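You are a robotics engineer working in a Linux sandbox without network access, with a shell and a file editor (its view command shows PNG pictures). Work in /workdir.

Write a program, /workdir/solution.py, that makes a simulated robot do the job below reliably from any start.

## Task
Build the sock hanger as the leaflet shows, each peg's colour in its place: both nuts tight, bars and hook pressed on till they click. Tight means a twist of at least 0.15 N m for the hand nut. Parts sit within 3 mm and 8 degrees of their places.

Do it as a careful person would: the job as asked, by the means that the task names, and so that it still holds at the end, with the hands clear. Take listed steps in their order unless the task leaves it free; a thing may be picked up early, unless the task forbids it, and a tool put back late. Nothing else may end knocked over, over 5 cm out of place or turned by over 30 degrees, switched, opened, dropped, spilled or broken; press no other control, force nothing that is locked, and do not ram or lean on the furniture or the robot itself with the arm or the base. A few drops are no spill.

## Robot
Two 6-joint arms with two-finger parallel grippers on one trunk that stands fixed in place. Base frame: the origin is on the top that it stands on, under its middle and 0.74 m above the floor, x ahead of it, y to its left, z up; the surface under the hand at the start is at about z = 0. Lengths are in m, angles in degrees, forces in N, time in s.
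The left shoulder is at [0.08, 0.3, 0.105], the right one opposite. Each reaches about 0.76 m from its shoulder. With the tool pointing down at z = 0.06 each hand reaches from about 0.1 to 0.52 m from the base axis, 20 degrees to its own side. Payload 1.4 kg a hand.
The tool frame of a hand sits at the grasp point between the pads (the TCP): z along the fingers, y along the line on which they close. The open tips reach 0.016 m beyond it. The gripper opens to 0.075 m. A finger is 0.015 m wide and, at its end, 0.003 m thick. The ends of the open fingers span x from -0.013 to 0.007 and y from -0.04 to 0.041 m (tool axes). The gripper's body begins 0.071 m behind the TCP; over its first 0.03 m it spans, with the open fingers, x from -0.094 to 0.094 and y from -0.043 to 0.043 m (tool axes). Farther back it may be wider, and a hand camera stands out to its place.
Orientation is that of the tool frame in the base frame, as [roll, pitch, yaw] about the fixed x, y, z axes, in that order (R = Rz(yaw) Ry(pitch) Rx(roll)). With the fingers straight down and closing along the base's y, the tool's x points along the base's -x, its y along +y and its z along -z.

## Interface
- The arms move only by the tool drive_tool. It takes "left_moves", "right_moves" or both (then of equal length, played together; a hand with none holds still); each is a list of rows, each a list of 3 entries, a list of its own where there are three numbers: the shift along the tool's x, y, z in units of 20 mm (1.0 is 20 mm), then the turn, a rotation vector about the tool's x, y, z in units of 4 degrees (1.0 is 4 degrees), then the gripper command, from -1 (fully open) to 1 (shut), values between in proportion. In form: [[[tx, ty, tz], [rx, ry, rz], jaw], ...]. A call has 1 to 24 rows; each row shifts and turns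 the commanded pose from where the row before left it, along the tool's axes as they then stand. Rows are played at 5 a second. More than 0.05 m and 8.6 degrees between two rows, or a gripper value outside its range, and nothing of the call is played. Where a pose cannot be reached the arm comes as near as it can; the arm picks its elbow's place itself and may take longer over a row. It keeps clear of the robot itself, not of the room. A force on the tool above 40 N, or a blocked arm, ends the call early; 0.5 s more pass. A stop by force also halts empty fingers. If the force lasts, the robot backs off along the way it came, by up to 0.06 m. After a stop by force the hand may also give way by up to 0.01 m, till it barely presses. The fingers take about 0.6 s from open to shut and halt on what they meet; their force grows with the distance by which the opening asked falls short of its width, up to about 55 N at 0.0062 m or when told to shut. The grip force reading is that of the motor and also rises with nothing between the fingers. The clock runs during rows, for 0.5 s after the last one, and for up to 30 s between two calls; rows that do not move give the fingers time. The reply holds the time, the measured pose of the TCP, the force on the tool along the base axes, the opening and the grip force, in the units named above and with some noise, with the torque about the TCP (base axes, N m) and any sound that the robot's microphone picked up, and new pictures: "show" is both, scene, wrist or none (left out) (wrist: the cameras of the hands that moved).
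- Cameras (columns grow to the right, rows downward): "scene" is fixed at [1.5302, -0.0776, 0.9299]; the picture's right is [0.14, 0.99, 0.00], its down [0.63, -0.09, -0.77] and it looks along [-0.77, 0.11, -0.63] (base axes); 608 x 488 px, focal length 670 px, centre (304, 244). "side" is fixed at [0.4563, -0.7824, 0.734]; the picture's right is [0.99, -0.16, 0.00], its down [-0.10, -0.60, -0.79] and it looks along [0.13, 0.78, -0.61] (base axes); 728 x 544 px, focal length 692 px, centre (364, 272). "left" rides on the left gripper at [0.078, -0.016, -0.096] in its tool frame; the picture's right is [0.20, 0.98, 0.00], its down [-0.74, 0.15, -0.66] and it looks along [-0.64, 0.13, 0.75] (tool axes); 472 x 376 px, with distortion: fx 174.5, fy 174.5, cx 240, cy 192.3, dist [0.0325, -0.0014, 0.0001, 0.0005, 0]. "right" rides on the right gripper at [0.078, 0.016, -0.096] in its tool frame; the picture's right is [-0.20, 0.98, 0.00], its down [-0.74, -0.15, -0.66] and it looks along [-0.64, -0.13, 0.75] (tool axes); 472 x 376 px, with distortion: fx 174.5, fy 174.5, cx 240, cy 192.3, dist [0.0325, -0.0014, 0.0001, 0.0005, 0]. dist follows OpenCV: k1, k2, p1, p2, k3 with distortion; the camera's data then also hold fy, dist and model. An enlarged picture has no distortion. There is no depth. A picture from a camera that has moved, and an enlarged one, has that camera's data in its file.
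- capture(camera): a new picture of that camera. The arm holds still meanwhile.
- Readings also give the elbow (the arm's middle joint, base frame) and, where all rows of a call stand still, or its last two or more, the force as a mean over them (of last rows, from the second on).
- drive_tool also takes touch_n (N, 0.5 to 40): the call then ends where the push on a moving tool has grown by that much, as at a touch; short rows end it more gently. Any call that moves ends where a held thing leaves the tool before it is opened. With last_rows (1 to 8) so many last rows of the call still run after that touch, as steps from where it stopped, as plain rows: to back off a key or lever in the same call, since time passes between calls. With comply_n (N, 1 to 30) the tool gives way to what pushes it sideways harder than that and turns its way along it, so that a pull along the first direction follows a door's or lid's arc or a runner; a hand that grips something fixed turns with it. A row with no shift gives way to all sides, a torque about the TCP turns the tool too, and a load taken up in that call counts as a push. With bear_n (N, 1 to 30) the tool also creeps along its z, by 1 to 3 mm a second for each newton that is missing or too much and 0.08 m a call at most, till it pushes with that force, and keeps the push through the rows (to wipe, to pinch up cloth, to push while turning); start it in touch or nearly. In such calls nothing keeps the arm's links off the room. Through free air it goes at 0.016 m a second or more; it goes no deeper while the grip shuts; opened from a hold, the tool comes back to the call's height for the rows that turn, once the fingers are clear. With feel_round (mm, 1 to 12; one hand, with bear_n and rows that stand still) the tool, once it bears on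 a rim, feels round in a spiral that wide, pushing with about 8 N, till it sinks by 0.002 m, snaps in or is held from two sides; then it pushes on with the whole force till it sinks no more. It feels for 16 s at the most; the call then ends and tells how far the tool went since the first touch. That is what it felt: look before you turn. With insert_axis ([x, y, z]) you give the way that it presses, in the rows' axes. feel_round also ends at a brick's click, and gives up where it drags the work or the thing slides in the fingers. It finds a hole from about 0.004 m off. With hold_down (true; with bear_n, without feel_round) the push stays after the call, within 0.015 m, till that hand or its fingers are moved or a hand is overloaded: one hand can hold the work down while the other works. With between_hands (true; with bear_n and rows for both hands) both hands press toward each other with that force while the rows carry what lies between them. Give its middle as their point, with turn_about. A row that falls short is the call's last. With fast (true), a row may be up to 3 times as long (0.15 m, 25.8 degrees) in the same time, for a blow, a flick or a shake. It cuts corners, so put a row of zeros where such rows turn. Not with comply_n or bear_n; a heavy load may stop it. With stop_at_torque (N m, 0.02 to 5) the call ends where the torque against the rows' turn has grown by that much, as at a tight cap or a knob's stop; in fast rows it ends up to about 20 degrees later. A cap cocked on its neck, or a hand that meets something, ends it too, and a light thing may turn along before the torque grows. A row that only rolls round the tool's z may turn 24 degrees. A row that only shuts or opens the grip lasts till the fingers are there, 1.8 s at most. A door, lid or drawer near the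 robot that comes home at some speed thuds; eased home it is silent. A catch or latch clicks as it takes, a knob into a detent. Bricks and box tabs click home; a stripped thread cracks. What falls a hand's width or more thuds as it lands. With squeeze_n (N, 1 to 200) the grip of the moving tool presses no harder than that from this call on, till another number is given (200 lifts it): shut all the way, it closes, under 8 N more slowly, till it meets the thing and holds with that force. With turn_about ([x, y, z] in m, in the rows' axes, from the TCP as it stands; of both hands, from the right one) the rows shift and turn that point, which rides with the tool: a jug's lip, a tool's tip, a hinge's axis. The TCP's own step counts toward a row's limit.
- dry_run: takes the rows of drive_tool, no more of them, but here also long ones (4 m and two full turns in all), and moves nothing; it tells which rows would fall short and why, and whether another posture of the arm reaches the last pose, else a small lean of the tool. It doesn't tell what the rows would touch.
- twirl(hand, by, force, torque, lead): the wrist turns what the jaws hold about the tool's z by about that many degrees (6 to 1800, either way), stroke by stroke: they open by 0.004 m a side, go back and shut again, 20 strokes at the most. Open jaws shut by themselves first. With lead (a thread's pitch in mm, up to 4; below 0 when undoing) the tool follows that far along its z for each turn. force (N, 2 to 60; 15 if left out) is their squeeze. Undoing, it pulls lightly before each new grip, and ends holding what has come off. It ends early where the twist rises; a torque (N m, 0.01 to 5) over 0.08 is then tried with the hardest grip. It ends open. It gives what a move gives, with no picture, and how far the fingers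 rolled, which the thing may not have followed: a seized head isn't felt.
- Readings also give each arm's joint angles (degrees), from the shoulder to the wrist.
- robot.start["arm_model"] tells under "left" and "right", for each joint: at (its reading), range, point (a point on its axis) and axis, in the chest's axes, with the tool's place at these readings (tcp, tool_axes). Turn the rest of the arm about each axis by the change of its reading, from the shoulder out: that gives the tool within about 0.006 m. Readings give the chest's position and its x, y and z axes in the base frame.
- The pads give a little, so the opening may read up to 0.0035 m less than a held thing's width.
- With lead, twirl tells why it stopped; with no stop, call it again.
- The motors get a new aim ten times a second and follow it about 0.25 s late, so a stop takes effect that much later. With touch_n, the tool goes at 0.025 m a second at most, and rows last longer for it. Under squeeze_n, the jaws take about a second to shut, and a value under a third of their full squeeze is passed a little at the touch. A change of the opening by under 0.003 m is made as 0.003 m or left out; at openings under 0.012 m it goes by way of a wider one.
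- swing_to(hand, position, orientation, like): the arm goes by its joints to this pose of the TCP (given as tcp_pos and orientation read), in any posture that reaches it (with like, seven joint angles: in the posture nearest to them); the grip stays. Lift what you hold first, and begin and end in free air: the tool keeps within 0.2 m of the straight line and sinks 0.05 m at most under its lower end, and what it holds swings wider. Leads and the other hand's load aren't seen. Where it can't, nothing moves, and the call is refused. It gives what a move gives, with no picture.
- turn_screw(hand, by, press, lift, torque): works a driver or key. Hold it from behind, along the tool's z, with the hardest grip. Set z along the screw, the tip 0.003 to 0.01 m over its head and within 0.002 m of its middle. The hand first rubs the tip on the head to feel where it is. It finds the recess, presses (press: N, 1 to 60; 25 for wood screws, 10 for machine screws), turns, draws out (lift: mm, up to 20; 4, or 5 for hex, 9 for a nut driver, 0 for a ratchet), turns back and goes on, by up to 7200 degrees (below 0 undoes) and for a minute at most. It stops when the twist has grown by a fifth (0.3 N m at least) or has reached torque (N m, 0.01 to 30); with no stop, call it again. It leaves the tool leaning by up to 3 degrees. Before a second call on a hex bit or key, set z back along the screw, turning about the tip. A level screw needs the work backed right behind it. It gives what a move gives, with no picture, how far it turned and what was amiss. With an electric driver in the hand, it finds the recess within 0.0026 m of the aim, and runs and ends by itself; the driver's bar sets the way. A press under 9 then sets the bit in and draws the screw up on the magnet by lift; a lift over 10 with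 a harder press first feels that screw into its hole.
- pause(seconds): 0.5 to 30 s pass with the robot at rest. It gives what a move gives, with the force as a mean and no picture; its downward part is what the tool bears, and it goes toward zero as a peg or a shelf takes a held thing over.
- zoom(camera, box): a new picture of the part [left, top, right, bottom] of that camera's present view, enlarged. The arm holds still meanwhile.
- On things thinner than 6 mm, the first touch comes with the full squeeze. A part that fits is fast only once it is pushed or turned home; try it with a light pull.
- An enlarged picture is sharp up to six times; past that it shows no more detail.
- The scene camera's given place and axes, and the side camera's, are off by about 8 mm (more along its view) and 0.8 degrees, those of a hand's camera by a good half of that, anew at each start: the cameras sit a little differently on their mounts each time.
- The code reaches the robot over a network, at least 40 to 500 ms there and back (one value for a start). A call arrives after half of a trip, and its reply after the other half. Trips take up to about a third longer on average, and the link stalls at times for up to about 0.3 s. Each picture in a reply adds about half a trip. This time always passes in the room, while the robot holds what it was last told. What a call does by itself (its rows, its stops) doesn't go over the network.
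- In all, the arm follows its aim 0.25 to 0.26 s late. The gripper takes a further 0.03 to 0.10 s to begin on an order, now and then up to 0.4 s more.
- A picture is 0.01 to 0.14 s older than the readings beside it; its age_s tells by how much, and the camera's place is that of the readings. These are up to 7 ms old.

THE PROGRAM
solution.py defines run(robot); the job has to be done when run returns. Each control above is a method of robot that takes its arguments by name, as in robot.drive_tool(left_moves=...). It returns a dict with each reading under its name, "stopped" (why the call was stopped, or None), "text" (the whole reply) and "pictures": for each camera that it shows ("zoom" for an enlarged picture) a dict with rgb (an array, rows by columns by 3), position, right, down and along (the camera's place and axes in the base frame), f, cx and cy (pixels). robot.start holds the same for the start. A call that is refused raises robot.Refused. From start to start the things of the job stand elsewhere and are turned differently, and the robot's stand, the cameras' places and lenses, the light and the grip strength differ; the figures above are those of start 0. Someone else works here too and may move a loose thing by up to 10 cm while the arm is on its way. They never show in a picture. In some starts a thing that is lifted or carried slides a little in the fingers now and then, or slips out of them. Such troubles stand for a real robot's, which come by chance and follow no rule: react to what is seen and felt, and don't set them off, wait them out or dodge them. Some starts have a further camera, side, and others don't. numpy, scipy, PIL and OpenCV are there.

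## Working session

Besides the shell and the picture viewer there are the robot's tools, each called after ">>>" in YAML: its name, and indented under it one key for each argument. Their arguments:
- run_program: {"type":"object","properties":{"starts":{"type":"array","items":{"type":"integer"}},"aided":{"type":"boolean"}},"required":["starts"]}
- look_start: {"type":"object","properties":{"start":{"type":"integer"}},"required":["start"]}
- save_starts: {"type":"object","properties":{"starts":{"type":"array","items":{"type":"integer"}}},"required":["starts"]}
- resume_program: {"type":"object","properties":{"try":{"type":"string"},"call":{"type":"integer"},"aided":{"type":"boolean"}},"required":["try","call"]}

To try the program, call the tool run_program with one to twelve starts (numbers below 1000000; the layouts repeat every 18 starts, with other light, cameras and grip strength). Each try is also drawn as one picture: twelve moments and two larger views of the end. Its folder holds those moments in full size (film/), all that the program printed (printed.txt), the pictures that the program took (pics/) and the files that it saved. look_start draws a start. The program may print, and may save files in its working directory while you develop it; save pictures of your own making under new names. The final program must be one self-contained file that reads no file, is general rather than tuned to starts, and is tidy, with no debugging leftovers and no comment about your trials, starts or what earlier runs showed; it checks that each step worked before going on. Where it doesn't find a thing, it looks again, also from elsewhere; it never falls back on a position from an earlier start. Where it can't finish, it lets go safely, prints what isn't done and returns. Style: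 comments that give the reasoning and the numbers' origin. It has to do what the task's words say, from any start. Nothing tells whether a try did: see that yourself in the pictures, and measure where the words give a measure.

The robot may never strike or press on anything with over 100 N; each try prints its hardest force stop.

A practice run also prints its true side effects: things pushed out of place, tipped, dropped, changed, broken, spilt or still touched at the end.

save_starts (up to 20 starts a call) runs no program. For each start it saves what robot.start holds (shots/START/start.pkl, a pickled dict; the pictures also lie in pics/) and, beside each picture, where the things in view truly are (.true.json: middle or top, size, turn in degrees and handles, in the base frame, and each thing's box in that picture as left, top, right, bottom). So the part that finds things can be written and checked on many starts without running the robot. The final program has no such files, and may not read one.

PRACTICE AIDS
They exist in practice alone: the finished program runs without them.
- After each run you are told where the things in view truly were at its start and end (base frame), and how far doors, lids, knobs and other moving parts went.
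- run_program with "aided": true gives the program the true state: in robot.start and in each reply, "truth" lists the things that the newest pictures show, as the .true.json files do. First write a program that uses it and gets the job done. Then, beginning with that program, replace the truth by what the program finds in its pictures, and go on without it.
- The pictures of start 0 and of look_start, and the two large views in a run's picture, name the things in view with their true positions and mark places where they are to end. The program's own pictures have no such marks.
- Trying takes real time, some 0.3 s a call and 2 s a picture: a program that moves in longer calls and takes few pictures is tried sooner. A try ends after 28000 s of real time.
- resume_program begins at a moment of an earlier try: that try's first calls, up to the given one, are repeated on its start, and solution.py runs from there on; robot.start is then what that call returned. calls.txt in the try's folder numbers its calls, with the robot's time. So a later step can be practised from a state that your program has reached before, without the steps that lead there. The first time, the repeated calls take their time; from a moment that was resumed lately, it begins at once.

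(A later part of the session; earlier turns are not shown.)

```bash
cd /workdir; cat src/85_job.py
```

```text
# ---------------------------------------------------------------- the job

def stations(base, goals, entry=0, drops=(0,)):
    """Ends for a part. Letting it go higher up (mm), to slide down the rest, is a last resort."""
    return [Station(base, goal, entry * MM, drop * MM, drop / 7) for goal in goals for drop in drops]


ANY_TURN = range(0, 360, 20)


class Job(Handling):
    # --- the leaflet

    def fit_leaflet(self, cameras, doubt):
        self.leaflet.cov = doubt
        region = cube(apply(self.leaflet.world(), self.leaflet.shape.middle), (0.23, 0.23, 0.16))
        fit = self.fit([(camera, region) for camera in cameras], [self.leaflet], self.things, 2)
        say('leaflet', pose_step(KIT, self.leaflet.world()) * MMD)
        return fit

    def see_leaflet(self, arm, doubt):
        """The hand's camera is so near the board that its view may not fit; then the fixed ones have to do."""
        return any(self.keep(self.fit_leaflet(cameras, doubt), self.leaflet, 0.55)
                   for cameras in (self.fixed + [arm.camera], self.fixed))

    def check_leaflet_held(self, arm):
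        """The board is too thin for the jaws' reading to tell, and it may slide in them. The views can't
        tell that from an error of the arm, so the arm isn't calibrated by them."""
        for doubt in (slid(self.leaflet, 6, 5) + spread(3, 1), spread(20, 8)):
            fit = self.fit_leaflet(self.fixed, doubt)
            T = self.leaflet.world()
            fit.undo()
            if fit.agrees() and fit.shows(self.leaflet, 0.55) and T[2, 3] > 0.008:
                self.leaflet.T = inv(arm.hand.T) @ T
                return
        raise Trouble('the leaflet is not seen in the hand')

    def carry_leaflet(self, arm, hold, goal):
        leaflet = self.leaflet
        self.travel(arm, leaflet.T @ hold.hover, hold.opening)
        if not self.see_leaflet(arm, standing(5, 1)):
            raise Trouble('the leaflet is not where it was')
        start = leaflet.T
        if self.leaflet_home is None:
            self.leaflet_home = start
        arm.slide(start @ hold.reach)
        arm.settle(start @ hold.reach, tries=2)
        arm.set_jaws(0, 200)
        self.attach(arm, leaflet, hold)
        arm.bear(-2.75 * UP, apply(leaflet.T, (0, -0.085, 0.08)))  # its weight, at its centre of mass
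        arm.slide(self.carrying(arm, shift(z=0.03) @ start), 0.3, free=False)
        self.check_leaflet_held(arm)
        self.travel(arm, shift(z=0.06) @ goal @ hold.T, pace=0.6, room=0.025, lean=18 * DEG)
        self.check_leaflet_held(arm)
        arm.slide(self.carrying(arm, shift(z=0.02) @ goal), 0.3)
        arm.slide(self.carrying(arm, shift(z=-0.006) @ goal), 0.2, free=False)
        arm.bear()
        arm.nudge(arm.hand.T, free=False)  # so that the hand doesn't sink on as it opens
        self.detach(arm, ROOM)
        arm.set_jaws(hold.opening)
        leaflet.T = goal.copy()
        arm.slide(arm.hand.T @ inv(hold.T) @ hold.hover)
        if not self.see_leaflet(arm, standing(6, 2)):
            raise Trouble('the leaflet is not where it was left')

    def refind_leaflet(self):
        last, steps = self.leaflet.world(), self.random.standard_normal((60, 3)) * np.linspace(0, 1, 60)[:, None]
        guesses = poses(turns(2, yaw_of(last) + 15 * DEG * steps[:, 2]), (last[:3, 3] + 0.06 * steps) * (1, 1, 0))
        self.things.remove(self.leaflet)
        T = self.find_leaflet(guesses)
        self.leaflet = self.add('leaflet', guesses[0] if T is None else T)
        return T is not None

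    def parking(self):
        """Places on the table's corner beside the left arm, with the leaflet's centre of mass 5 cm inside the edges."""
        return [pose(rot_z(turn * DEG), apply(self.arms[0].base(), (x, y, 0)) * (1, 1, 0)) @ shift(y=0.085)
                for turn, x, y in ((11, 0.152, 0.568), (15, 0.15, 0.575))]

    def move_leaflet(self, goals):
        arm = self.arms[0]
        ends, relays = ([Station(ROOM, T, 0.045, cost=2 * rank) for rank, T in enumerate(Ts)] for Ts in (goals, self.parking()))
        self.rest(self.other(arm))
        for attempt in range(6):
            way = self.plan([self.leaflet], ends, HOLDS['leaflet'], arms=[arm])
            if len(way) == 1:
                way = self.plan([self.leaflet], ends, HOLDS['leaflet'], relays, [arm])
            if len(way) == 1:
                break
            *_, hold, end = way
            try:
                self.carry_leaflet(arm, hold, end.goal)
            except Trouble as trouble:
                print(trouble)
                say('TROUBLE', trouble)
                self.put_down(arm)
                if not self.refind_leaflet():
                    continue
            miss = pose_step(end.goal, self.leaflet.T)
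            if end in ends and np.linalg.norm(miss[:2]) < 0.02 and abs(miss[5]) < 6 * DEG:
                return
        raise Trouble('the leaflet could not be moved')

    # --- the steps

    def read_leaflet(self):
        for camera in self.fixed:
            self.colours = self.read_colours(camera)
            if self.colours:
                return
        raise Trouble('the leaflet can\'t be read')

    def park_leaflet(self):
        """The leaflet stands between the right arm and the tray, so it waits beside the left arm."""
        self.move_leaflet(self.parking())

    def return_leaflet(self):
        """If it stood very askew, at the end of the arm's reach, it is set back a little straighter."""
        straighter = pose(rot_z(-0.5 * yaw_of(inv(self.tray.T) @ self.leaflet_home)))
        self.move_leaflet([self.leaflet_home, self.leaflet_home @ shift(y=-0.09) @ straighter @ shift(y=0.09)])
        self.leaflet_home = None

    def set_out_nuts(self):
        """Once the bars are on, an arm gets at a nut only in the gap between the inner bars, on its own side."""
        nuts = self.named('nut', self.tray)
        for x, y in ((20, 100), (0, -100)):
            nut = min(nuts, key=lambda nut: np.hypot(*(nut.T[:2, 3] / MM - (x, y))))
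            nuts.remove(nut)
            if np.hypot(*(nut.T[:2, 3] / MM - (x, y))) > 15:
                self.bring([nut], stations(self.tray, places(x, y, MAT_TOP, ANY_TURN)))

    def put_bars(self):
        clues = []
        for x in (-0.02, 0.2):
            clues += self.hand_clues(self.arms[1:], apply(self.tray.T, (x, 0, 0.05)), 0.13, clues)
        self.bars = [self.bring(self.named('bar', self.tray), stations(self.spine, places(x, 0, 0), TENON_HEIGHT, [3]))
                     for x in (-TENONS[1], -TENONS[0], TENONS[0], TENONS[1])]

    def press_home(self, team):
        for attempt in range(4):
            try:
                self.press(team, 0.5 * (1 + attempt))
                self.refit_tray()
                for arm, part in team.items():
                    part.T[2, 3] = self.ends[part][0].goal[2, 3] if part in self.fast else part.T[2, 3]
                    part.T[:3, :3] = rot_z(round(yaw_of(part.T) / math.pi) * math.pi)
                    self.check(arm, part)
            except Trouble as trouble:
                print(trouble)
                say('TROUBLE', trouble)
                for part in set(team.values()) - self.fast:
                    self.restore(part)
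            if self.fast.issuperset(team.values()):
                return
        raise Trouble('no click was heard')

    def press_bars(self):
        """The spine would tip in its cradle if an outer bar were pressed alone."""
        left, right = self.arms
        for team in ({right: self.bars[3], left: self.bars[0]}, {right: self.bars[2]}, {right: self.bars[1]}):
            self.press_home(team)

    def put_post(self):
        self.bring(self.named('post', self.tray), stations(self.spine, places(0, 0, 0), STUD_HEIGHT, [1]))

    def tighten(self, nut):
        """Runs a nut down in a light grip, counting the turns, and then twists it in a hard one till the
        wrist feels twice the twist that is asked for. The pads hold about 0.01 N m for each newton."""
        def stud():
            return shift(*apply(self.spine.world(), (math.copysign(STUD * MM, nut.T[0, 3]), 0, 0)))

        stroke, arm = max(((self.stroke(arm, nut, stud()[:3, 3]), arm) for arm in self.arms), key=lambda pair: len(pair[0]))
        if len(stroke) < 8:
            raise Trouble('neither arm can turn the nut')
        to_go, stops, squeeze = (nut.T[2, 3] / MM - PLATE - 0.3) * 2 * math.pi, '', 40  # the pitch is 1 mm
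        self.rest(self.other(arm))
        self.travel(arm, arm.hover(stud() @ stroke[0]), NUT_OPENING)
        try:
            for count in range(int(10 * 360 / (3 * len(stroke)))):
                if count % 5 == 0 or stops:
                    nut.cov, self.spine.cov = spread((0.3, 0.3, 1), 0.3), spine_doubt()
                    self.keep(self.look(arm, cube(nut.world()[:3, 3], 0.06), [nut, self.spine]))
                    say('nut', nut.T[:3, 3] * 1e3, round(to_go / DEG))
                if to_go > 0:
                    turned, _ = self.turn(arm, stud() @ stroke, 15, 1.25)
                else:
                    turned, stopped = self.turn(arm, stud() @ stroke, squeeze, 0.8, stop_at_torque=0.3)
                    stops += 'x' if stopped else '-'
                    squeeze += 5 * (to_go < -200 * DEG and not stopped)
                    if stops.endswith('xx') or stops.count('x') == 3:
                        return self.fast.add(nut)
                to_go -= turned
                nut.T[2, 3] = max(PLATE * MM, nut.T[2, 3] - turned / (2 * math.pi) * MM)
        finally:
            self.back_off(arm, NUT_OPENING)
            self.refit_tray()

    def put_nut(self, side):
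        ends = stations(self.spine, places(side * STUD, 0, PLATE, ANY_TURN), STUD_HEIGHT - PLATE, [10])
        nut = self.bring(self.named('nut', self.tray), ends)
        for attempt in range(3):
            try:
                self.tighten(nut)
            except Trouble as trouble:
                print(trouble)
                say('TROUBLE', trouble)
                self.restore(nut)
            if nut in self.fast:
                return
        raise Trouble('the nut did not get tight')

    def put_pegs(self, group):
        for x, y in EYES[group]:
            base, goals = self.spine, places(x, 0, 0)
            if y:
                base = min(self.bars, key=lambda bar: abs(bar.T[0, 3] - x * MM))
                goals = places(0, y * np.sign(base.T[0, 0]), BEAM)
            self.bring(self.named(self.colours[group], self.tray), stations(base, goals, PEG_LENGTH, (4, 11, 18, 25)))

    def put_hook(self):
        ends = stations(self.spine, places(0, 0, COLUMN_TOP, [0]), POST_TOP - COLUMN_TOP, [5])
        self.press_home({self.arms[0]: self.bring(self.named('hook', self.tray), ends)})

    def clear_hands(self):
        for arm in self.arms:
            self.rest(arm)

    def look_over(self):
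        """With the hands clear, makes sure that each part is still in its place."""
        self.clear_hands()
        region = apply(self.spine.world(), cube((0, 0, 0.02), (0.19, 0.1, 0.08)))
        self.spine.cov = spread(0.7, (2.5, 0.2, 0.2))
        self.keep(self.fit([(camera, region) for camera in self.fixed], [self.spine], self.kit()))
        for part in self.strays([part for part in self.ends if self.spine in part.chain()], region):
            self.restore(part)
        self.clear_hands()

    def give_up(self):
        """Leaves things as tidy as they can be left."""
        for arm in self.arms:
            with contextlib.suppress(Trouble):
                if arm.load is not None:
                    (self.put_down if arm.load is self.leaflet else self.unload)(arm)
        with contextlib.suppress(Trouble):
            if self.leaflet_home is not None:
                self.return_leaflet()
        with contextlib.suppress(Trouble):
            self.clear_hands()

    def steps(self):
        """The leaflet goes back before the hook goes on, as the hook would stand in its way."""
        return [('finding the things', self.survey),
                ('reading the leaflet', self.read_leaflet),
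                ('moving the leaflet aside', self.park_leaflet),
                ('setting out the nuts', self.set_out_nuts),
                ('setting the bars on the spine', self.put_bars),
                ('pressing the bars home', self.press_bars),
                ('setting the post on the studs', self.put_post),
                ('the first nut', lambda: self.put_nut(1)),
                ('the second nut', lambda: self.put_nut(-1)),
                ('the outer bars\' pegs', lambda: self.put_pegs(0)),
                ('the inner bars\' pegs', lambda: self.put_pegs(1)),
                ('the spine\'s pegs', lambda: self.put_pegs(2)),
                ('looking the hanger over', self.look_over),
                ('putting the leaflet back', self.return_leaflet),
                ('the hook', self.put_hook),
                ('the last look', self.look_over)]


def run(robot):
    job = Job(robot)
    steps = job.steps()
    try:
        while steps:
            steps[0][1]()
            steps.pop(0)
        print('The hanger is built.')
    except Exception as trouble:  # whatever it is, the hands are not to be left holding something
        print(f'Stopped, as {trouble}. Not done:', ', '.join(what for what, _ in steps))
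        job.give_up()
```

```bash
cd /workdir; cat src/80_handling.py | sed -n 1,330p
```

```text
# ---------------------------------------------------------------- taking and placing

def opening_for(width):
    return max(width + 14 * MM, 0.02)


class Hold:
    """A way to hold a part, in the part's frame: the tool's pose once the jaws are shut (T), while they are
    open (reach) and, unless it comes from above, before it goes in (hover); and the part's width there."""

    def __init__(self, T, width, cost=0.0, reach=None, hover=None):
        self.T, self.width, self.cost, self.hover = T, width, cost, hover
        self.reach, self.opening = T if reach is None else reach, opening_for(width)


def fingertip(point, heading, tilt):
    """The tool's pose that has the fingers' lowest corner at this point (mm)."""
    return pose(pointing(heading * DEG, tilt * DEG), point * MM) @ shift(-6 * MM, 0, -TIP * MM)


def grasp(point, heading, tilt):
    """Steep fingers cover more of a part when their corner lies back a little, flat ones when it lies ahead."""
    return fingertip(point + rot_z(heading * DEG)[:, 0] * 0.2 * (tilt - 45), heading, tilt)


def places(x, y, z, turns=(0, 180)):
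    return [pose(rot_z(turn * DEG), np.array([x, y, z]) * MM) for turn in turns]


def holds(point, width, headings, cost=0.0, askew=(0,), tilts=range(11, 72, 3)):
    """Holds at a point of a part. Coming a little askew adds to the reach; the jaws then turn the part."""
    return [Hold(grasp(point, h, t), width * MM, cost + 0.03 * abs(t - 35) + 0.15 * abs(a), grasp(point, h + a, t))
            for h in headings for a in askew for t in tilts]


def leaflet_holds():
    """Holds on the board's top edge, with the fingers slanting along it. The hand's camera then hangs only
    3 mm behind the board, so the hand comes rolled away from it and straightens as it goes down."""
    out = []
    for tilt, x in itertools.product(range(38, 76, 3), range(-40, 71, 10)):
        T = pose(pointing(0, tilt * DEG), np.array([x, -BOARD / 2, LEAFLET_SLOPE - 12]) * MM)
        hover = shift(z=0.055) @ T @ pose(rot_y(-10 * DEG) @ rot_z(-25 * DEG))
        cost = 0.02 * abs(x) + 0.02 * abs(tilt - 56) + 0.2 * max(0, x - 40)  # held far off its middle, it may swing
        out.append(Hold(LEAFLET_BOARD @ T, BOARD * MM, cost, hover=LEAFLET_BOARD @ hover))
        out[-1].opening = 0.045
    return out


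def bar_holds():
    """Beside the hub, so that the fingers stay clear of the spine, or by an eye where the arm is too short
    for that. With flat fingers on an eye, the hand's camera looks along the bar and can't see the hub."""
    out = []
    for side, (y, width, askew) in itertools.product((-1, 1), ((26, 12.9, 6), (37, 12.9, 6), (48, 12.9, 6), (85, 19.7, 18))):
        for tilts, cost in ((range(11, 51, 3), y / 60), (range(53, 72, 3), y / 60 + 1.5 * (y > BAR_EYE))):
            out += holds(np.array([0, side * y, 2]), width, [-side * 90], cost, range(-askew, askew + 1, 3), tilts)
    return out


def peg_holds():
    """The flatter the fingers, the more a pull on them bends the wrist. That can wedge a peg in its slot
    if it tips the peg across its width, where it has least play."""
    point, askew = np.array([0, 0, 2]), (0, -5, 5)
    narrow = holds(point, 13.7, (-90, 90), askew=askew)
    for hold in narrow:
        hold.cost += 0.6 * max(0.0, 121 - lean_of(hold.T) / DEG)
    return narrow + holds(point, 23.6, (0, 180), askew=askew, tilts=range(11, 81, 3))


def round_holds(floor, width, headings=range(0, 360, 10)):
    return holds(np.array([0, 0, floor]), width, headings)


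HOLDS = {'bar': bar_holds(), 'post': round_holds(22, 15), 'nut': round_holds(8, 22), 'leaflet': leaflet_holds(),
         'hook': round_holds(4, 22, [h + turn for h in (0, 180) for turn in range(-30, 31, 10)]),
         **dict.fromkeys(COLOURS, peg_holds())}
PRESS_HOLDS = {'bar': [Hold(grasp(np.array([0, 0, 5]), heading, tilt), 17 * MM, 0.12 * abs(tilt))
                       for heading in (-90, 90) for tilt in range(-12, 66, 3)], 'hook': HOLDS['hook']}

# Where a fallen part can be pinched: a point (mm), the line along which the jaws close, and the width there.
ALL_ROUND = turns(2, np.arange(0, 180, 10) * DEG)[:, :, 0]
PINCHES = {'nut': [((0, 0, 15), line, 22) for line in ALL_ROUND] + [((0, 0, 11), UP, NUT_HEIGHT)],
           'post': [((0, 0, 30), line, 15) for line in ALL_ROUND],
           'hook': [((0, 0, 12), line, 22) for line in ALL_ROUND],
           'bar': [((0, y, 7), line, width) for y in (-85, -48, -26, 26, 48, 85)
                   for line, width in (((1, 0, 0), 19.7 if abs(y) > BAR_EYE else 12.9), (UP, BEAM))],
           **dict.fromkeys(COLOURS, [((0, 0, z), line, width) for z, thick, wide in ((10, 13.7, 23.6), (-13, 10.3, 17.3), (-42, 10.3, 13))
                                     for line, width in (((1, 0, 0), thick), ((0, 1, 0), wide))])}


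def fallen_holds(part, askew=(0,), tilts=range(-42, 67, 3)):
    """Holds from above on a part that lies anyhow, with the fingertips 2 mm off the ground."""
    up, out = part.world()[2, :3], []
    for (point, line, width), side in itertools.product(PINCHES[part.name], (-1, 1)):
        point, line = np.array(point) * MM, side * np.array(line)
        top, slant = unit(up - (up @ line) * line), abs(up @ line)
        tips = cube((0, 0, TIP * MM), (6 * MM, opening_for(width * MM) / 2, 0))
        for tilt in tilts if slant < 0.4 else ():
            T = pose(np.c_[np.cross(line, top), line, top] @ pointing(0, tilt * DEG), point) @ shift(z=(6 - TIP) * MM)
            T[:3, 3] += top * max(0.0, part.shape.lowest(up) + 2 * MM - (apply(T, tips) @ up).min())
            out += [Hold(T, width * MM, 6 * slant + 0.02 * abs(tilt - 15) + 0.15 * abs(turn) + 30 * np.linalg.norm(point - part.shape.middle),
                         pose(rot_exp(top * turn * DEG), point) @ shift(*-point) @ T) for turn in askew]
    return out


NUT_OPENING = 0.034
APPROACH = 15 * MM
PROUD = {'bar': 7, 'nut': 10, 'hook': 9}  # mm; how far above its place a part may sit before it is driven home
FAIR_COST = dict.fromkeys(COLOURS, 12)  # a dearer way is compared with ways that change the grip


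class Push:
    """An arm that pushes what it grips straight down, at a point, and turns it back if it sits askew."""

    SINKING = 8 * MM  # the foam tray mostly gives way by this much at about 3 N, and then is firm

    def __init__(self, arm, point, askew):
        self.arm, self.start, self.point = arm, shift(*point), apply(inv(arm.hand.T), point)
        self.tool, self.force, self.snapped = pose(rot_z(-askew)) @ inv(self.start) @ arm.hand.T, 0.0, False
        self.most = arm.strength(arm.q, self.point)

    def sunk(self):
        return self.start[2, 3] - apply(self.arm.hand.T, self.point)[2]

    def to(self, force, rock=(0, 0, 0)):
        arm = self.arm
        sinking = np.clip(self.sunk(), 0, 2 * self.SINKING) if self.force > 3 < force else min(force / 4, 1) * self.SINKING
        self.force = min(force, self.most)
        arm.bear(self.force * UP, self.point)
        reply = arm.nudge(shift(z=-sinking) @ self.start @ pose(rot_exp(rock)) @ self.tool, free=False)
        self.snapped |= 'snap' in reply.get('heard', '')
        say('  push', arm.side, round(self.force, 1), (apply(arm.hand.T, self.point) - self.start[:3, 3]) @ KIT[:3, :3] * 1e3, rot_log((arm.hand.T @ inv(self.tool))[:3, :3]) @ KIT[:3, :3] / DEG, arm.force, (arm.aim - arm.q) / DEG if arm.aim is not None else None)
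        if reply['stopped']:
            self.most = max(15, 0.93 * self.force)

    def home(self, fast):
        """The least twist on a push fit makes it bind, so the hand rocks round as the force grows."""
        for step in range(28):
            if not self.snapped and not fast:
                self.to(min(7 + 3 * step, 11 + step), rot_z(2.4 * step)[:, 0] * 2 * DEG)
        while self.force > 4:
            self.to(max(4, self.force - 8))


class Station:
    """A pose of a part on a base frame, where it can be taken or left. It goes in straight down,
    first meets the base `entry` above that pose, and is let go `drop` above it."""

    def __init__(self, base, goal, entry=0.0, drop=0.0, cost=0.0, part=None):
        self.base, self.goal, self.entry, self.drop, self.cost, self.part = base, goal, entry, drop, cost, part
        self.rise = entry - drop + APPROACH

    def world(self):
        return self.base.world() @ shift(z=self.drop) @ self.goal


def slid(load, shift_mm, turn_deg):
    """Covariance of a load's pose in the hand: it can slide and turn along the pads, but hardly across them."""
    rot = load.T[:3, :3].T
    rates = np.block([[rot, rot @ np.cross(np.eye(3), load.T[:3, 3]).T], [np.zeros((3, 3)), rot]])
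    return rates @ spread((shift_mm, 0.5, shift_mm), (1, turn_deg, 1)) @ rates.T


def upright(part):
    return lean_of(part.world()) < 35 * DEG


def station_of(part):
    """A peg hangs deep in its slot, and whatever is up on the spine may sit on a stud."""
    deep = PEG_LENGTH - 7 if part.name in COLOURS and upright(part) else 15 * (part.world()[2, 3] > 0.08 or part.name == 'leaflet')
    return Station(part.parent, part.T, deep * MM, part=part)


class Handling(Finder):
    def __init__(self, robot):
        super().__init__(robot)
        self.ends, self.fast = {}, set()  # where each part belongs, and which ones have been driven home
        self.leaflet_home = None  # where the leaflet belongs, while it is away

    # --- planning

    def strain(self, arm, tools):
        """A cost for working at the first of some poses and passing the others, in batches. It grows near
        a joint's stop, and as the elbow straightens: under some 27 degrees the arm scatters and quivers."""
        joints = arm.joints(tools)
        margins = np.maximum(arm.kin.margin(joints), 1e-9)
        margin = np.minimum(margins[..., 0], margins.min(-1) + 4 * DEG)
        cost = (6 * DEG / margin) ** 2 + (38 * DEG / crook(joints).min(-1)) ** 4
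        possible = margins > 1e-9
        for point in arm.extremes:
            possible &= tools[..., 2, :3] @ point + tools[..., 2, 3] > 0
        return np.where(possible.all(-1), cost, np.inf)

    def room_for(self, part, T):
        """The gap between a part, if it were at T, and the other loose things."""
        return min(thing.shape.gap(apply(inv(thing.world()) @ T, SKINS[part.name])).min()
                   for thing in self.things if thing not in (part, self.tray))

    def full_strain(self, arm, station, hold, moved=()):
        """The same for one hold at one station, with a cost for coming near things."""
        T = station.world()
        tool = T @ (hold.reach if station.part else hold.T)
        tools = np.array([tool, arm.hover(tool) if hold.hover is None else T @ hold.hover, shift(z=station.rise) @ tool])
        cost = self.strain(arm, tools)
        if cost == math.inf or (station.part and station.part.shape.gap(apply(hold.T, arm.skin(hold.width + 4 * MM))).min() < MM):
            return math.inf
        if station.part and not np.allclose(hold.reach, hold.T) and self.room_for(station.part, tool @ inv(hold.T)) < 8 * MM:
            return math.inf  # as the jaws turn the part, it would sweep a neighbour away
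        ignore = ([station.part] if station.part else list(moved)) + self.other(arm).bodies()
        gaps = self.gaps(arm, arm.joints(tools), hold.opening, ignore, reach=0.015).min(0)
        if gaps.min() <= 0 or self.gaps(arm, arm.joints(tools[:1]), hold.width, ignore, reach=MM).min() <= 0:
            return math.inf
        # The hand's body and camera, far from the TCP, stray more than the fingers do.
        return cost + max(4 * MM / gaps.min(), 7 * MM / gaps[:len(arm.palm_skin)].min()) ** 2

    def plan(self, parts, ends, holds, relays=(), arms=None):
        """The cheapest way to bring one of the parts to one of the ends, with up to two changes of grip at
        the relays. Returns its cost and its first leg: arm, start, hold and end. Gaps take long to work out,
        so this is done only along the way that looks best so far."""
        stations = [station_of(part) for part in parts] + ends + list(relays)
        kinds = np.repeat([0, 1, 2], [len(parts), len(ends), len(relays)])
        grips = list(itertools.product(arms or self.arms, holds))
        Ts = np.array([station.world() for station in stations])[:, None]
        tools = np.where(kinds[:, None, None, None], Ts @ [hold.T for hold in holds], Ts @ [hold.reach for hold in holds])
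        cost = np.hstack([self.strain(arm, tools[:, :, None]) + 0.1 for arm in arms or self.arms]).astype(np.float32)
        # A peg that is held by its legs goes into nothing.
        cost[np.ix_([s.entry > 0 and not s.part for s in stations], [hold.T[2, 3] < 0 for _, hold in grips])] = np.inf
        of_station, of_grip = (np.array(costs, np.float32) for costs in ([s.cost for s in stations], [h.cost for _, h in grips]))
        sure = set()
        while len(sure) < 4000:
            to_go, legs = np.where(kinds == 1, of_station, np.inf), []
            for _ in range(3 if len(relays) else 1):
                leaving = cost + to_go[:, None]
                taking = cost + (leaving.min(0) + of_grip)
                legs.append((taking.min(1), taking.argmin(1), leaving.argmin(0)))
                to_go = np.where(kinds == 2, legs[-1][0] + of_station, np.inf)
            total, last, at = min((leg[0][i], count, i) for count, leg in enumerate(legs) for i in range(len(parts)))
            if total == math.inf:
                break
            way = []
            for _, grip, end in legs[last::-1]:
                way += [(at, grip[at]), (end[grip[at]], grip[at])]
                at = way[-1][0]
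            if sure.issuperset(way):
                arm, hold = grips[way[0][1]]
                say('plan', parts[0].name, round(total, 1), len(sure), [(grips[g][0].side, (pose_step(self.tray.T, stations[i].world())[:3] * 1e3).round().tolist(), tilt(inv(KIT) @ stations[i].world() @ grips[g][1].T)[:2], round(crook(grips[g][0].joints(shift(z=stations[i].rise) @ stations[i].world() @ (grips[g][1].reach if stations[i].part else grips[g][1].T))) / DEG)) for i, g in way])
                return total, arm, stations[way[0][0]], hold, stations[way[1][0]]
            for i, grip in set(way) - sure:
                cost[i, grip] = self.full_strain(grips[grip][0], stations[i], grips[grip][1], parts * (len(parts) == 1))
            sure.update(way)
        return (math.inf,)

    def spots(self, name, rot, cost=2.5, lift=0.0):
        """Places, free and open from above, for a part with these axes, turned every way: on the mat and,
        a little dearer, on the bare table where the leaflet stood."""
        rest, ways = pose(rot, (lift - SHAPES[name].lowest(rot[2])) * UP), range(0, 360, 30)
        Ts = np.array([T @ rest for x in range(-340, 341, 40) for y in range(-100, 101, 40) for T in places(x, y, MAT_TOP, ways)])
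        outline = (SKINS[name] @ Ts[:, :3, :3].transpose(0, 2, 1) + Ts[:, None, :3, 3]) * (1, 1, 0)
        points = np.hstack([outline + 0.028 * UP, outline + 0.08 * UP])
        gap = np.min([thing.shape.gap(apply(inv(thing.world()) @ self.tray.T, points)).min(1)
                      for thing in self.things if thing.parent not in (arm.hand for arm in self.arms)], 0)
        out = [Station(self.tray, T, cost=cost) for T in Ts[(gap > 0.015) & np.all(np.abs(outline[..., :2]) < (0.365, 0.122), (1, 2))]]
        if self.leaflet_home is not None:
            out += [Station(self.tray, inv(self.tray.T) @ self.leaflet_home @ T @ rest, cost=cost + 3)
                    for x in range(-150, 151, 60) for y in (-70, -130) for T in places(x, y, 0, ways)]
        return out

    def relays(self, name):
        """Free places where a part can be left upright for another grip: a rack's slot, or anywhere on the mat."""
        if name not in COLOURS:
            return self.spots(name, np.eye(3))
        taken = [thing.T[:3, 3] for thing in self.things if thing.parent is self.tray and upright(thing)]
        return [Station(self.tray, seat @ turn, PEG_LENGTH * MM, 4 * MM, 6) for seat in SEATS[name] for turn in places(0, 0, 0)
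                if np.linalg.norm(taken - seat[:3, 3], axis=1).min() > 0.02]

    def righting(self, part, ends):
        """A way to stand a fallen part up, perhaps after laying it where that is easier. Failing that, it is
        let go so far turned up that it topples onto its next face; or it is first fetched into the open."""
        T, holds = inv(self.tray.T) @ part.world(), fallen_holds(part)
        if not holds:
            return (math.inf,)
        lean = lean_of(T)
        axis = unit(np.cross(T[:3, 2 if 10 * DEG < lean < 150 * DEG else 0], UP))  # a bar is to roll about its length
        ends = ends + self.relays(part.name)
        for angle, lift, cost in ((70, 13, 30), (60, 6, 40)):  # the more it is turned, the lower the hand's body hangs
            ends += self.spots(part.name, rot_exp(axis * min(angle * DEG, lean)) @ T[:3, :3], cost, lift * MM)
        lying = T[:3, :3] if abs(lean - 90 * DEG) < 12 * DEG else rot_exp(axis * (lean - 90 * DEG)) @ T[:3, :3]
        way = self.plan([part], ends, holds, self.spots(part.name, lying, 6, 2 * MM))
        if way[0] > 80:
            holds = fallen_holds(part, range(-36, 37, 12), range(-42, 67, 6))
            way = min(way, self.plan([part], self.spots(part.name, T[:3, :3], 70, 2 * MM)[::-7], holds), key=lambda way: way[0])
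        return way

    def way(self, parts, ends):
        """The next leg for one of the parts (arm, start, hold and end), or nothing if there is none."""
        standing, way = [part for part in parts if upright(part)], (math.inf,)
        if standing:
            name = standing[0].name
            way = self.plan(standing, ends, HOLDS[name])
            if way[0] > FAIR_COST.get(name, 8):
                way = self.plan(standing, ends, HOLDS[name], self.relays(name))
        for part in parts:
            if len(way) == 1 and not (part in standing and station_of(part).entry):
                way = self.righting(part, ends)
        return way[1:]

    def easiest(self, arm, stations):
        """The station at which the load, as it now is in the hand, can be left with least strain."""
        hold = Hold(inv(arm.load.T), arm.width)
        rough = self.strain(arm, np.reshape([station.world() @ hold.T for station in stations], (-1, 1, 4, 4)))
        rough = np.argsort(rough + [station.cost for station in stations])[:100]
        merit, station = best_of([(-math.inf, None)] + [(-self.full_strain(arm, stations[i], hold) - stations[i].cost, stations[i]) for i in rough])
        if station is None:
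            raise Trouble(f'there is no place to leave the {arm.load.name}')
        return station

    # --- taking

    def attach(self, arm, part, hold):
        """The pads centre the part and square it up; along their faces it stays as it lay."""
        miss = pose_step(part.world() @ hold.reach, arm.hand.T) * (1, 0, 1, 0, 1, 0)
        part.T, part.parent, arm.load, arm.held = inv(step_pose(hold.T, miss)), arm.hand, part, arm.width

    def detach(self, arm, parent):
        part, arm.load = arm.load, None
        part.T, part.parent = inv(parent.world()) @ part.world(), parent
        arm.bear()

    def carrying(self, arm, T):
```

```bash
cd /workdir; cat src/80_handling.py | sed -n 331,640p
```

```text
        """The tool's pose that has the load at T."""
        return T @ inv(arm.load.T)

    def grip(self, arm, part, hold, hard=True):
        self.travel(arm, arm.hover(part.world() @ hold.reach), hold.opening)
        region = cube((part.world() @ hold.T)[:3, 3], 0.06)
        if part.parent is self.tray:
            free, part.cov = [part], spread((2, 2, 0.5), (0.3, 0.3, 1.5)) if lean_of(part.T) < 0.5 * DEG else spread(2, 3)
        else:  # a bar that is not yet pressed home can turn by some 3 degrees on its tenon
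            free, part.cov, self.spine.cov = [part, self.spine], spread((0.3, 0.3, 0.8), (1, 1, 2)), spine_doubt()
        if not self.keep(self.look(arm, region, free, part), part):
            raise Trouble(f'the {part.name} is not where it was')
        T = part.world() @ hold.reach
        arm.slide(arm.raised(T, 5 * MM))
        self.keep(self.look(arm, region, attempts=2))
        arm.settle(T)
        say('  grip', (arm.hand.T - T)[:3, 3] @ KIT[:3, :3] * 1e3)
        arm.set_jaws(0, 7)  # slowly at first, or a long part that the jaws turn is flung round
        if hard:
            arm.set_jaws(0, 200)
        if not -4.2 * MM < arm.width - hold.width < 3 * MM:  # the pads give by up to 3.5 mm
            raise Trouble(f'the jaws did not close on the {part.name}')

    def take(self, arm, start, hold):
        """A peg can wedge in its slot and take the tray along. So it is drawn out in a grip so light that it
        can turn between the pads, and by stages; if the hand stays behind, it is let down again."""
        part, stages = start.part, (0.018, 0.036) if start.entry > 0.03 else ()
        self.grip(arm, part, hold, hard=not stages)
        self.attach(arm, part, hold)
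        T = arm.hand.T
        for height in stages:
            arm.slide(shift(z=height) @ T)
            say('  lift', height, (arm.hand.T - T)[:3, 3] @ KIT[:3, :3] * 1e3, pose_step(T, arm.hand.T)[3:] / DEG, arm.force)
            if np.linalg.norm(pose_step(T, arm.hand.T)[3:]) > 4 * DEG:
                arm.slide(T, 0.3, free=False)
                self.detach(arm, start.base)
                raise Trouble(f'the {part.name} sticks in its slot')
        arm.slide(shift(z=start.rise) @ T if start.entry else arm.raised(T, start.rise))
        if stages:
            arm.set_jaws(0, 200)

    # --- placing

    def watch(self, arm, base, point, doubt=1.0, cameras=1, pressed=False):
        """Finds the load in the hand, and the hand against what is to take it."""
        part, holders = arm.load, base.chain()[:-2]
        base.cov = spread(0.2, (0.1, 0.1, 0.25))
        self.spine.cov = spine_doubt(part) + pressed * spread((0, 0, 1.4), (1, 0.25, 0))
        self.tray.cov = spread((0.2, 0.2, 1.4), 0.05)
        for part.cov, attempts in ((spread(doubt, doubt), 1), (slid(part, 5, 9) + spread(1, 1), 2 if pressed else 4)):
            fit = self.look(arm, cube(point, 0.045), [part] + (holders or [self.tray] * pressed), part, cameras, pressed, attempts)
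            if fit.agrees() and fit.shows(part, 0.6):
                return fit
            fit.undo()
        raise Trouble(f'the {part.name} is not seen in the hand')

    def eased(self, arm, T):
        """The tool's pose that has the load at T. A peg's tip has so much play that the peg may lean
        about it, if that eases the arm."""
        if arm.load.name not in COLOURS:
            return self.carrying(arm, T)
        tip, axis = shift(z=-PEG_LENGTH * MM), arm.load.T[1, :3]
        leans = np.array([0, -1, 1, -2, 2, -3, 3, -4, 4, -5, 5, -6, 6])
        tools = np.array([self.carrying(arm, T @ tip @ pose(rot_exp(axis * lean * DEG)) @ inv(tip)) for lean in leans])
        return tools[np.argmin(self.strain(arm, tools[:, None]) + (leans / (1.5 + abs(axis[0]))) ** 2)]

    def enter(self, arm, end):
        """Lowers the load a little way into its place. Each move scatters by about as much as the
        parts have play, so it may take some tries. The arm is so soft that a miss does no harm,
        and a look shows by how much it missed."""
        part, base, aside, mark = arm.load, end.base, np.zeros(2), np.zeros(2)
        tip = -PEG_LENGTH * MM * UP * (part.name in COLOURS)
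        mouth = apply(base.world() @ end.goal, 0.5 * end.entry * UP)
        shallow = end.entry - end.drop < 0.01
        deep = 6 * MM if shallow else 3.5 * MM  # a part that is let go less far in can tip off

        def over(height):
            """The load keeps the lean that it needs at 7 mm and above."""
            T = self.eased(arm, base.world() @ shift(*aside + mark, end.entry + max(height, 7 * MM)) @ end.goal)
            return shift(*base.world()[:3, 2] * min(height - 7 * MM, 0)) @ T

        def stands():
            return apply(inv(base.world()) @ part.world(), tip) - apply(end.goal, tip) - end.entry * UP

        def peck(cameras):
            """Where the load is seen to get. The joints trail by about as much as it is to go in, so the aim is
            lowered till the hand has come down, and again if the load is seen to stick near the mouth."""
            for depth in (7, 10, 12, 15) if shallow else (7, 11, 15):
                arm.nudge(over(-depth * MM), free=False)
                if stands()[2] < -3.5 * MM or depth == 15:
                    say('  read', stands() * 1e3)
                    fit = self.watch(arm, base, mouth, cameras=cameras, pressed=True)
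                    seen = stands()
                    say('  peck', depth, 'seen', seen * 1e3, pose_step(base.world() @ end.goal, part.world())[3:] / DEG, 'base', pose_step(fit.priors[-1], fit.free[-1].T) * MMD)
                    fit.undo()
                    if not -deep < seen[2] < -0.7 * MM:
                        break
            return seen

        self.travel(arm, over(APPROACH))
        self.keep(self.watch(arm, base, mouth, 2.5))
        if end.entry == 0:
            return arm.slide(over(-MM), 0.3, free=False)
        for attempt in range(18):
            # A view can be off by 2 mm, so later tries use all cameras, and their mark spirals outward.
            cameras, mark = 1 + (attempt > 0), 0.65 * MM * math.sqrt(max(attempt - 2, 0)) * rot_z(2.4 * attempt)[:2, 0]
            arm.nudge(over(7 * MM))
            if attempt % 4 == 1 or attempt == 0 or part.name in COLOURS:
                self.keep(self.watch(arm, base, mouth, cameras=cameras))
            say('  over', stands() * 1e3, 'aside', aside * 1e3, 'roll', round(rot_log(self.spine.T[:3, :3])[0] / DEG, 1), 'crook', round(crook(arm.q) / DEG))
            seen = peck(cameras)
            if seen[2] < 0.5 * MM - deep:
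                break
            aside -= np.clip(seen[:2] - mark, -3 * MM, 3 * MM) * max(0.6 - 0.1 * attempt, 0.3)
        else:
            raise Trouble(f'the {part.name} did not go in')
        if not shallow:
            T = self.carrying(arm, end.world())
            arm.slide(T if arm.kin.margin(arm.joints(T)) > 0 else self.eased(arm, end.world()), 0.3, free=False)
        say('  down', pose_step(base.world() @ end.goal, part.world()) * MMD, arm.force)

    def leave(self, arm, end):
        part = arm.load
        self.enter(arm, end)
        self.detach(arm, end.base)
        part.T = end.goal.copy()
        self.back_off(arm, opening_for(arm.held + 2 * MM))
        self.check(arm, part)

    def back_off(self, arm, opening):
        """Opens and rises; drawing back too, unless the hand's camera would then catch on something."""
        arm.bear()
        arm.set_jaws(max(opening, arm.width))
        ways = [arm.hover(arm.hand.T, back * MM) for back in (8, 3, -2, -7)]
        gaps = [self.gaps(arm, arm.line(arm.hand.T, T)[1:], arm.width, reach=6 * MM).min() for T in ways]
        with contextlib.suppress(Trouble):
            arm.slide(ways[np.argmax(np.array(gaps) - 0.3 * MM * np.arange(len(ways)))])

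    def check(self, arm, part):
        """Looks whether a part that was just let go sits about where it is thought to."""
        loose = [self.spine] if self.spine in part.chain() else []
        part.cov = spread((1, 1, 4), 1.5) if loose else standing(1.5, 2) if lean_of(part.T) < DEG else spread(2, 4)
        self.spine.cov = spine_doubt(part)
        fit = self.look(arm, cube(apply(part.world(), part.shape.middle), 0.06), [part] + loose, part)
        say(part.name, pose_step(fit.priors[-1 - len(loose)], part.T) * MMD, 'spine', pose_step(shift(z=.088), self.spine.T) * MMD)
        if not self.keep(fit, part):
            raise Trouble(f'the {part.name} is not where it was left')

    def sits(self, part, end):
        """Whether a part is at an end: nuts and push fits stay up on their mates till they are driven home."""
        miss = pose_step(end.base.world() @ end.goal, part.world())
        if part.name == 'nut':
            miss[3:] = lean_of(inv(end.base.world()) @ part.world()), 0, 0
        slack = 3 * MM if end.entry else 8 * MM
        return np.hypot(*miss[:2]) < slack and -4 * MM < miss[2] < PROUD.get(part.name, 3) * MM and np.linalg.norm(miss[3:]) < 8 * DEG

    # --- mishaps

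    def put_down(self, arm):
        """Lowers whatever the hand holds till it touches, and lets go."""
        if arm.load is not None:
            T = arm.load.world()
            with contextlib.suppress(Trouble):
                arm.slide(shift(z=-T[2, 3] - arm.load.shape.lowest(T[2, :3])) @ arm.hand.T, 0.3, free=False, touch_n=6)
        if arm.load is not None:
            self.detach(arm, ROOM)
        self.back_off(arm, opening_for(arm.held + 0.01))

    def unload(self, arm, start=None):
        """Draws the load clear of things and leaves it where it can be taken anew, if need be just as it
        hangs or as it lay at the start. Returns whether it was then seen there."""
        part = arm.load
        back = [Station(start.base, start.goal)] if start and start.entry == 0 else []
        try:
            for _ in range(5):
                if self.gaps(arm, arm.joints()[None], arm.width, load=part).min() < 6 * MM:
                    arm.slide(arm.raised(arm.hand.T, 0.015), 0.3)
            self.leave(arm, self.easiest(arm, [station for station in back if lean_of(station.goal) < DEG] + self.relays(part.name)))
            return True
        except Trouble as trouble:
            print(trouble)
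            say('TROUBLE2', trouble)
        with contextlib.suppress(Trouble):
            if arm.load is not None:
                rots = [(inv(self.tray.T) @ thing.world())[:3, :3] for thing in [part] + back]
                spot = self.easiest(arm, back + [spot for rot in rots for spot in self.spots(part.name, rot)])
                self.travel(arm, self.carrying(arm, shift(z=APPROACH) @ spot.world()))
        self.put_down(arm)
        return False

    def relocate(self, part):
        """Finds a part anew; it may be in its place, or part of the way in."""
        seats = [(end.base, shift(z=height * MM) @ end.goal) for end in self.ends[part] for height in range(PROUD.get(part.name, 1))]
        self.refind(part, seats + [(part.parent, part.T)])

    def bring(self, parts, ends):
        """Brings one of the parts to one of the ends, whatever goes wrong on the way, and returns it."""
        begun = []
        for _ in range(24):
            for part, end in itertools.product(parts, ends):
                if self.sits(part, end):
                    part.T, part.parent, self.ends[part] = inv(end.base.world()) @ part.world(), end.base, ends
                    return part
            way = self.way(begun, ends) or self.way([part for part in parts if part not in begun], ends)
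            if not way:
                raise Trouble(f'neither arm can take the {parts[0].name} to its place')
            arm, start, hold, end = way
            part = start.part
            begun, self.ends[part] = [part], ends
            try:
                self.rest(self.other(arm))
                self.take(arm, start, hold)
                self.leave(arm, end)
                if hold not in HOLDS[part.name] or (end in ends and not self.sits(part, end)):
                    self.relocate(part)  # it may have toppled either way
            except Trouble as trouble:
                print(trouble)
                say('TROUBLE', trouble)
                hold.cost += 2  # so that the same mishap isn't met again and again
                if arm.load is None:
                    self.back_off(arm, hold.opening)
                    self.relocate(part)
                elif not self.unload(arm, start):
                    self.relocate(part)
        raise Trouble(f'the {parts[0].name} did not get to its place')

    def restore(self, part):
        """Makes sure that a part which was brought to its place is still there."""
        self.relocate(part)
        self.bring([part], self.ends[part])

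    # --- pressing

    def press_hold(self, arm, part, urge):
        """A hold in which the arm is at ease and, the more so the greater the urge, strong."""
        def merit(hold):
            strain = self.full_strain(arm, Station(part.parent, part.T, -APPROACH, part=part), hold)
            if strain == math.inf:
                return -strain
            return urge * arm.strength(arm.joints(part.world() @ hold.T), inv(hold.T)[:3, 3]) - strain - hold.cost

        best, hold = best_of([(merit(hold), hold) for hold in PRESS_HOLDS[part.name]])
        if best == -math.inf:
            raise Trouble(f'the {arm.side} arm can\'t get at the {part.name} to press it')
        say('press', arm.side, part.name, tilt(hold.T)[:2], round(best, 1), arm.strength(arm.joints(part.world() @ hold.T), inv(hold.T)[:3, 3]), round(crook(arm.joints(part.world() @ hold.T)) / DEG))
        return hold

    def press(self, team, urge):
        """Each arm of a team pushes its part home till it snaps; meanwhile the other one bears down
        a little as a counterweight."""
        pushes, holds = {}, {arm: self.press_hold(arm, part, urge) for arm, part in team.items()}
        for arm in self.arms:
            if arm not in team:
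                self.rest(arm)
        try:
            for arm, part in team.items():
                self.grip(arm, part, holds[arm])
                pushes[part] = Push(arm, apply(part.world(), 0.005 * UP), wrap(yaw_of(part.T), math.pi))
            for force in (1.5, 4):
                for push in pushes.values():
                    push.to(force)
            for part, push in pushes.items():
                push.home(part in self.fast)
            for force in (1.5, 0):
                for push in pushes.values():
                    push.to(force)
        finally:
            self.fast |= {part for part, push in pushes.items() if push.snapped}
            for arm in team:
                arm.bear()
                arm.set_jaws(holds[arm].opening)
            for arm in team:
                self.back_off(arm, holds[arm].opening)

    # --- turning

    def stroke(self, arm, nut, stud):
        """The longest clockwise stroke round a nut, as tool poses about the foot of its stud.
        The wrist can't stand upright this far out, so the slanting hand has to swing round the stud."""
        headings = math.degrees(math.atan2(*(stud - arm.kin.base)[1::-1])) + np.arange(90, -91, -3)
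        best = []
        for tilt in range(45, 66, 4):
            tools = np.array([grasp(np.array([0, 0, PLATE + 11]), heading, tilt) for heading in headings])
            joints = arm.joints(shift(*stud) @ tools)
            free = (arm.kin.margin(joints) > 5 * DEG) & (crook(joints) > 42 * DEG)  # a straighter arm scatters in height
            if free.any():
                free[free] = self.gaps(arm, joints[free], NUT_OPENING, [nut] + self.other(arm).bodies(), reach=0.012).min(1) > 4 * MM
            for run in np.split(np.arange(len(tools)), np.nonzero(np.diff(free))[0] + 1):
                if free[run[0]] and len(run) > len(best) + 1:
                    best = tools[run]
        return best

    def turn(self, arm, tools, squeeze, pace, **options):
        """One stroke: grips, turns, opens and swings back. Returns how far it turned, and whether the twist stopped it."""
        arm.settle(tools[0], 2 * MM, 4)
        arm.set_jaws(0, squeeze)
        if abs(arm.width - 0.0205) > 2.5 * MM:
            arm.set_jaws(NUT_OPENING)
            raise Trouble('the jaws did not close on the nut')
        start = arm.hand.T
        arm.bear(1.2 * UP)  # else the scatter in height could lift the light hanger off its cradle
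        reply = arm.follow(arm.joints(tools @ inv(tools[0]) @ start), pace, free=False, **options)
        turned = -yaw_of(arm.hand.T @ inv(start))
        say('  turn', squeeze, round(turned / DEG), arm.width, arm.torque, reply['stopped'], [k for k in reply if k.startswith('stop')])
        arm.bear()
        arm.set_jaws(NUT_OPENING)
        arm.follow(arm.joints(tools[:max(2, round(turned / (3 * DEG)) + 1)][::-1]), 1.25)
        return turned, 'the torque grew' in str(reply['stopped'])
```

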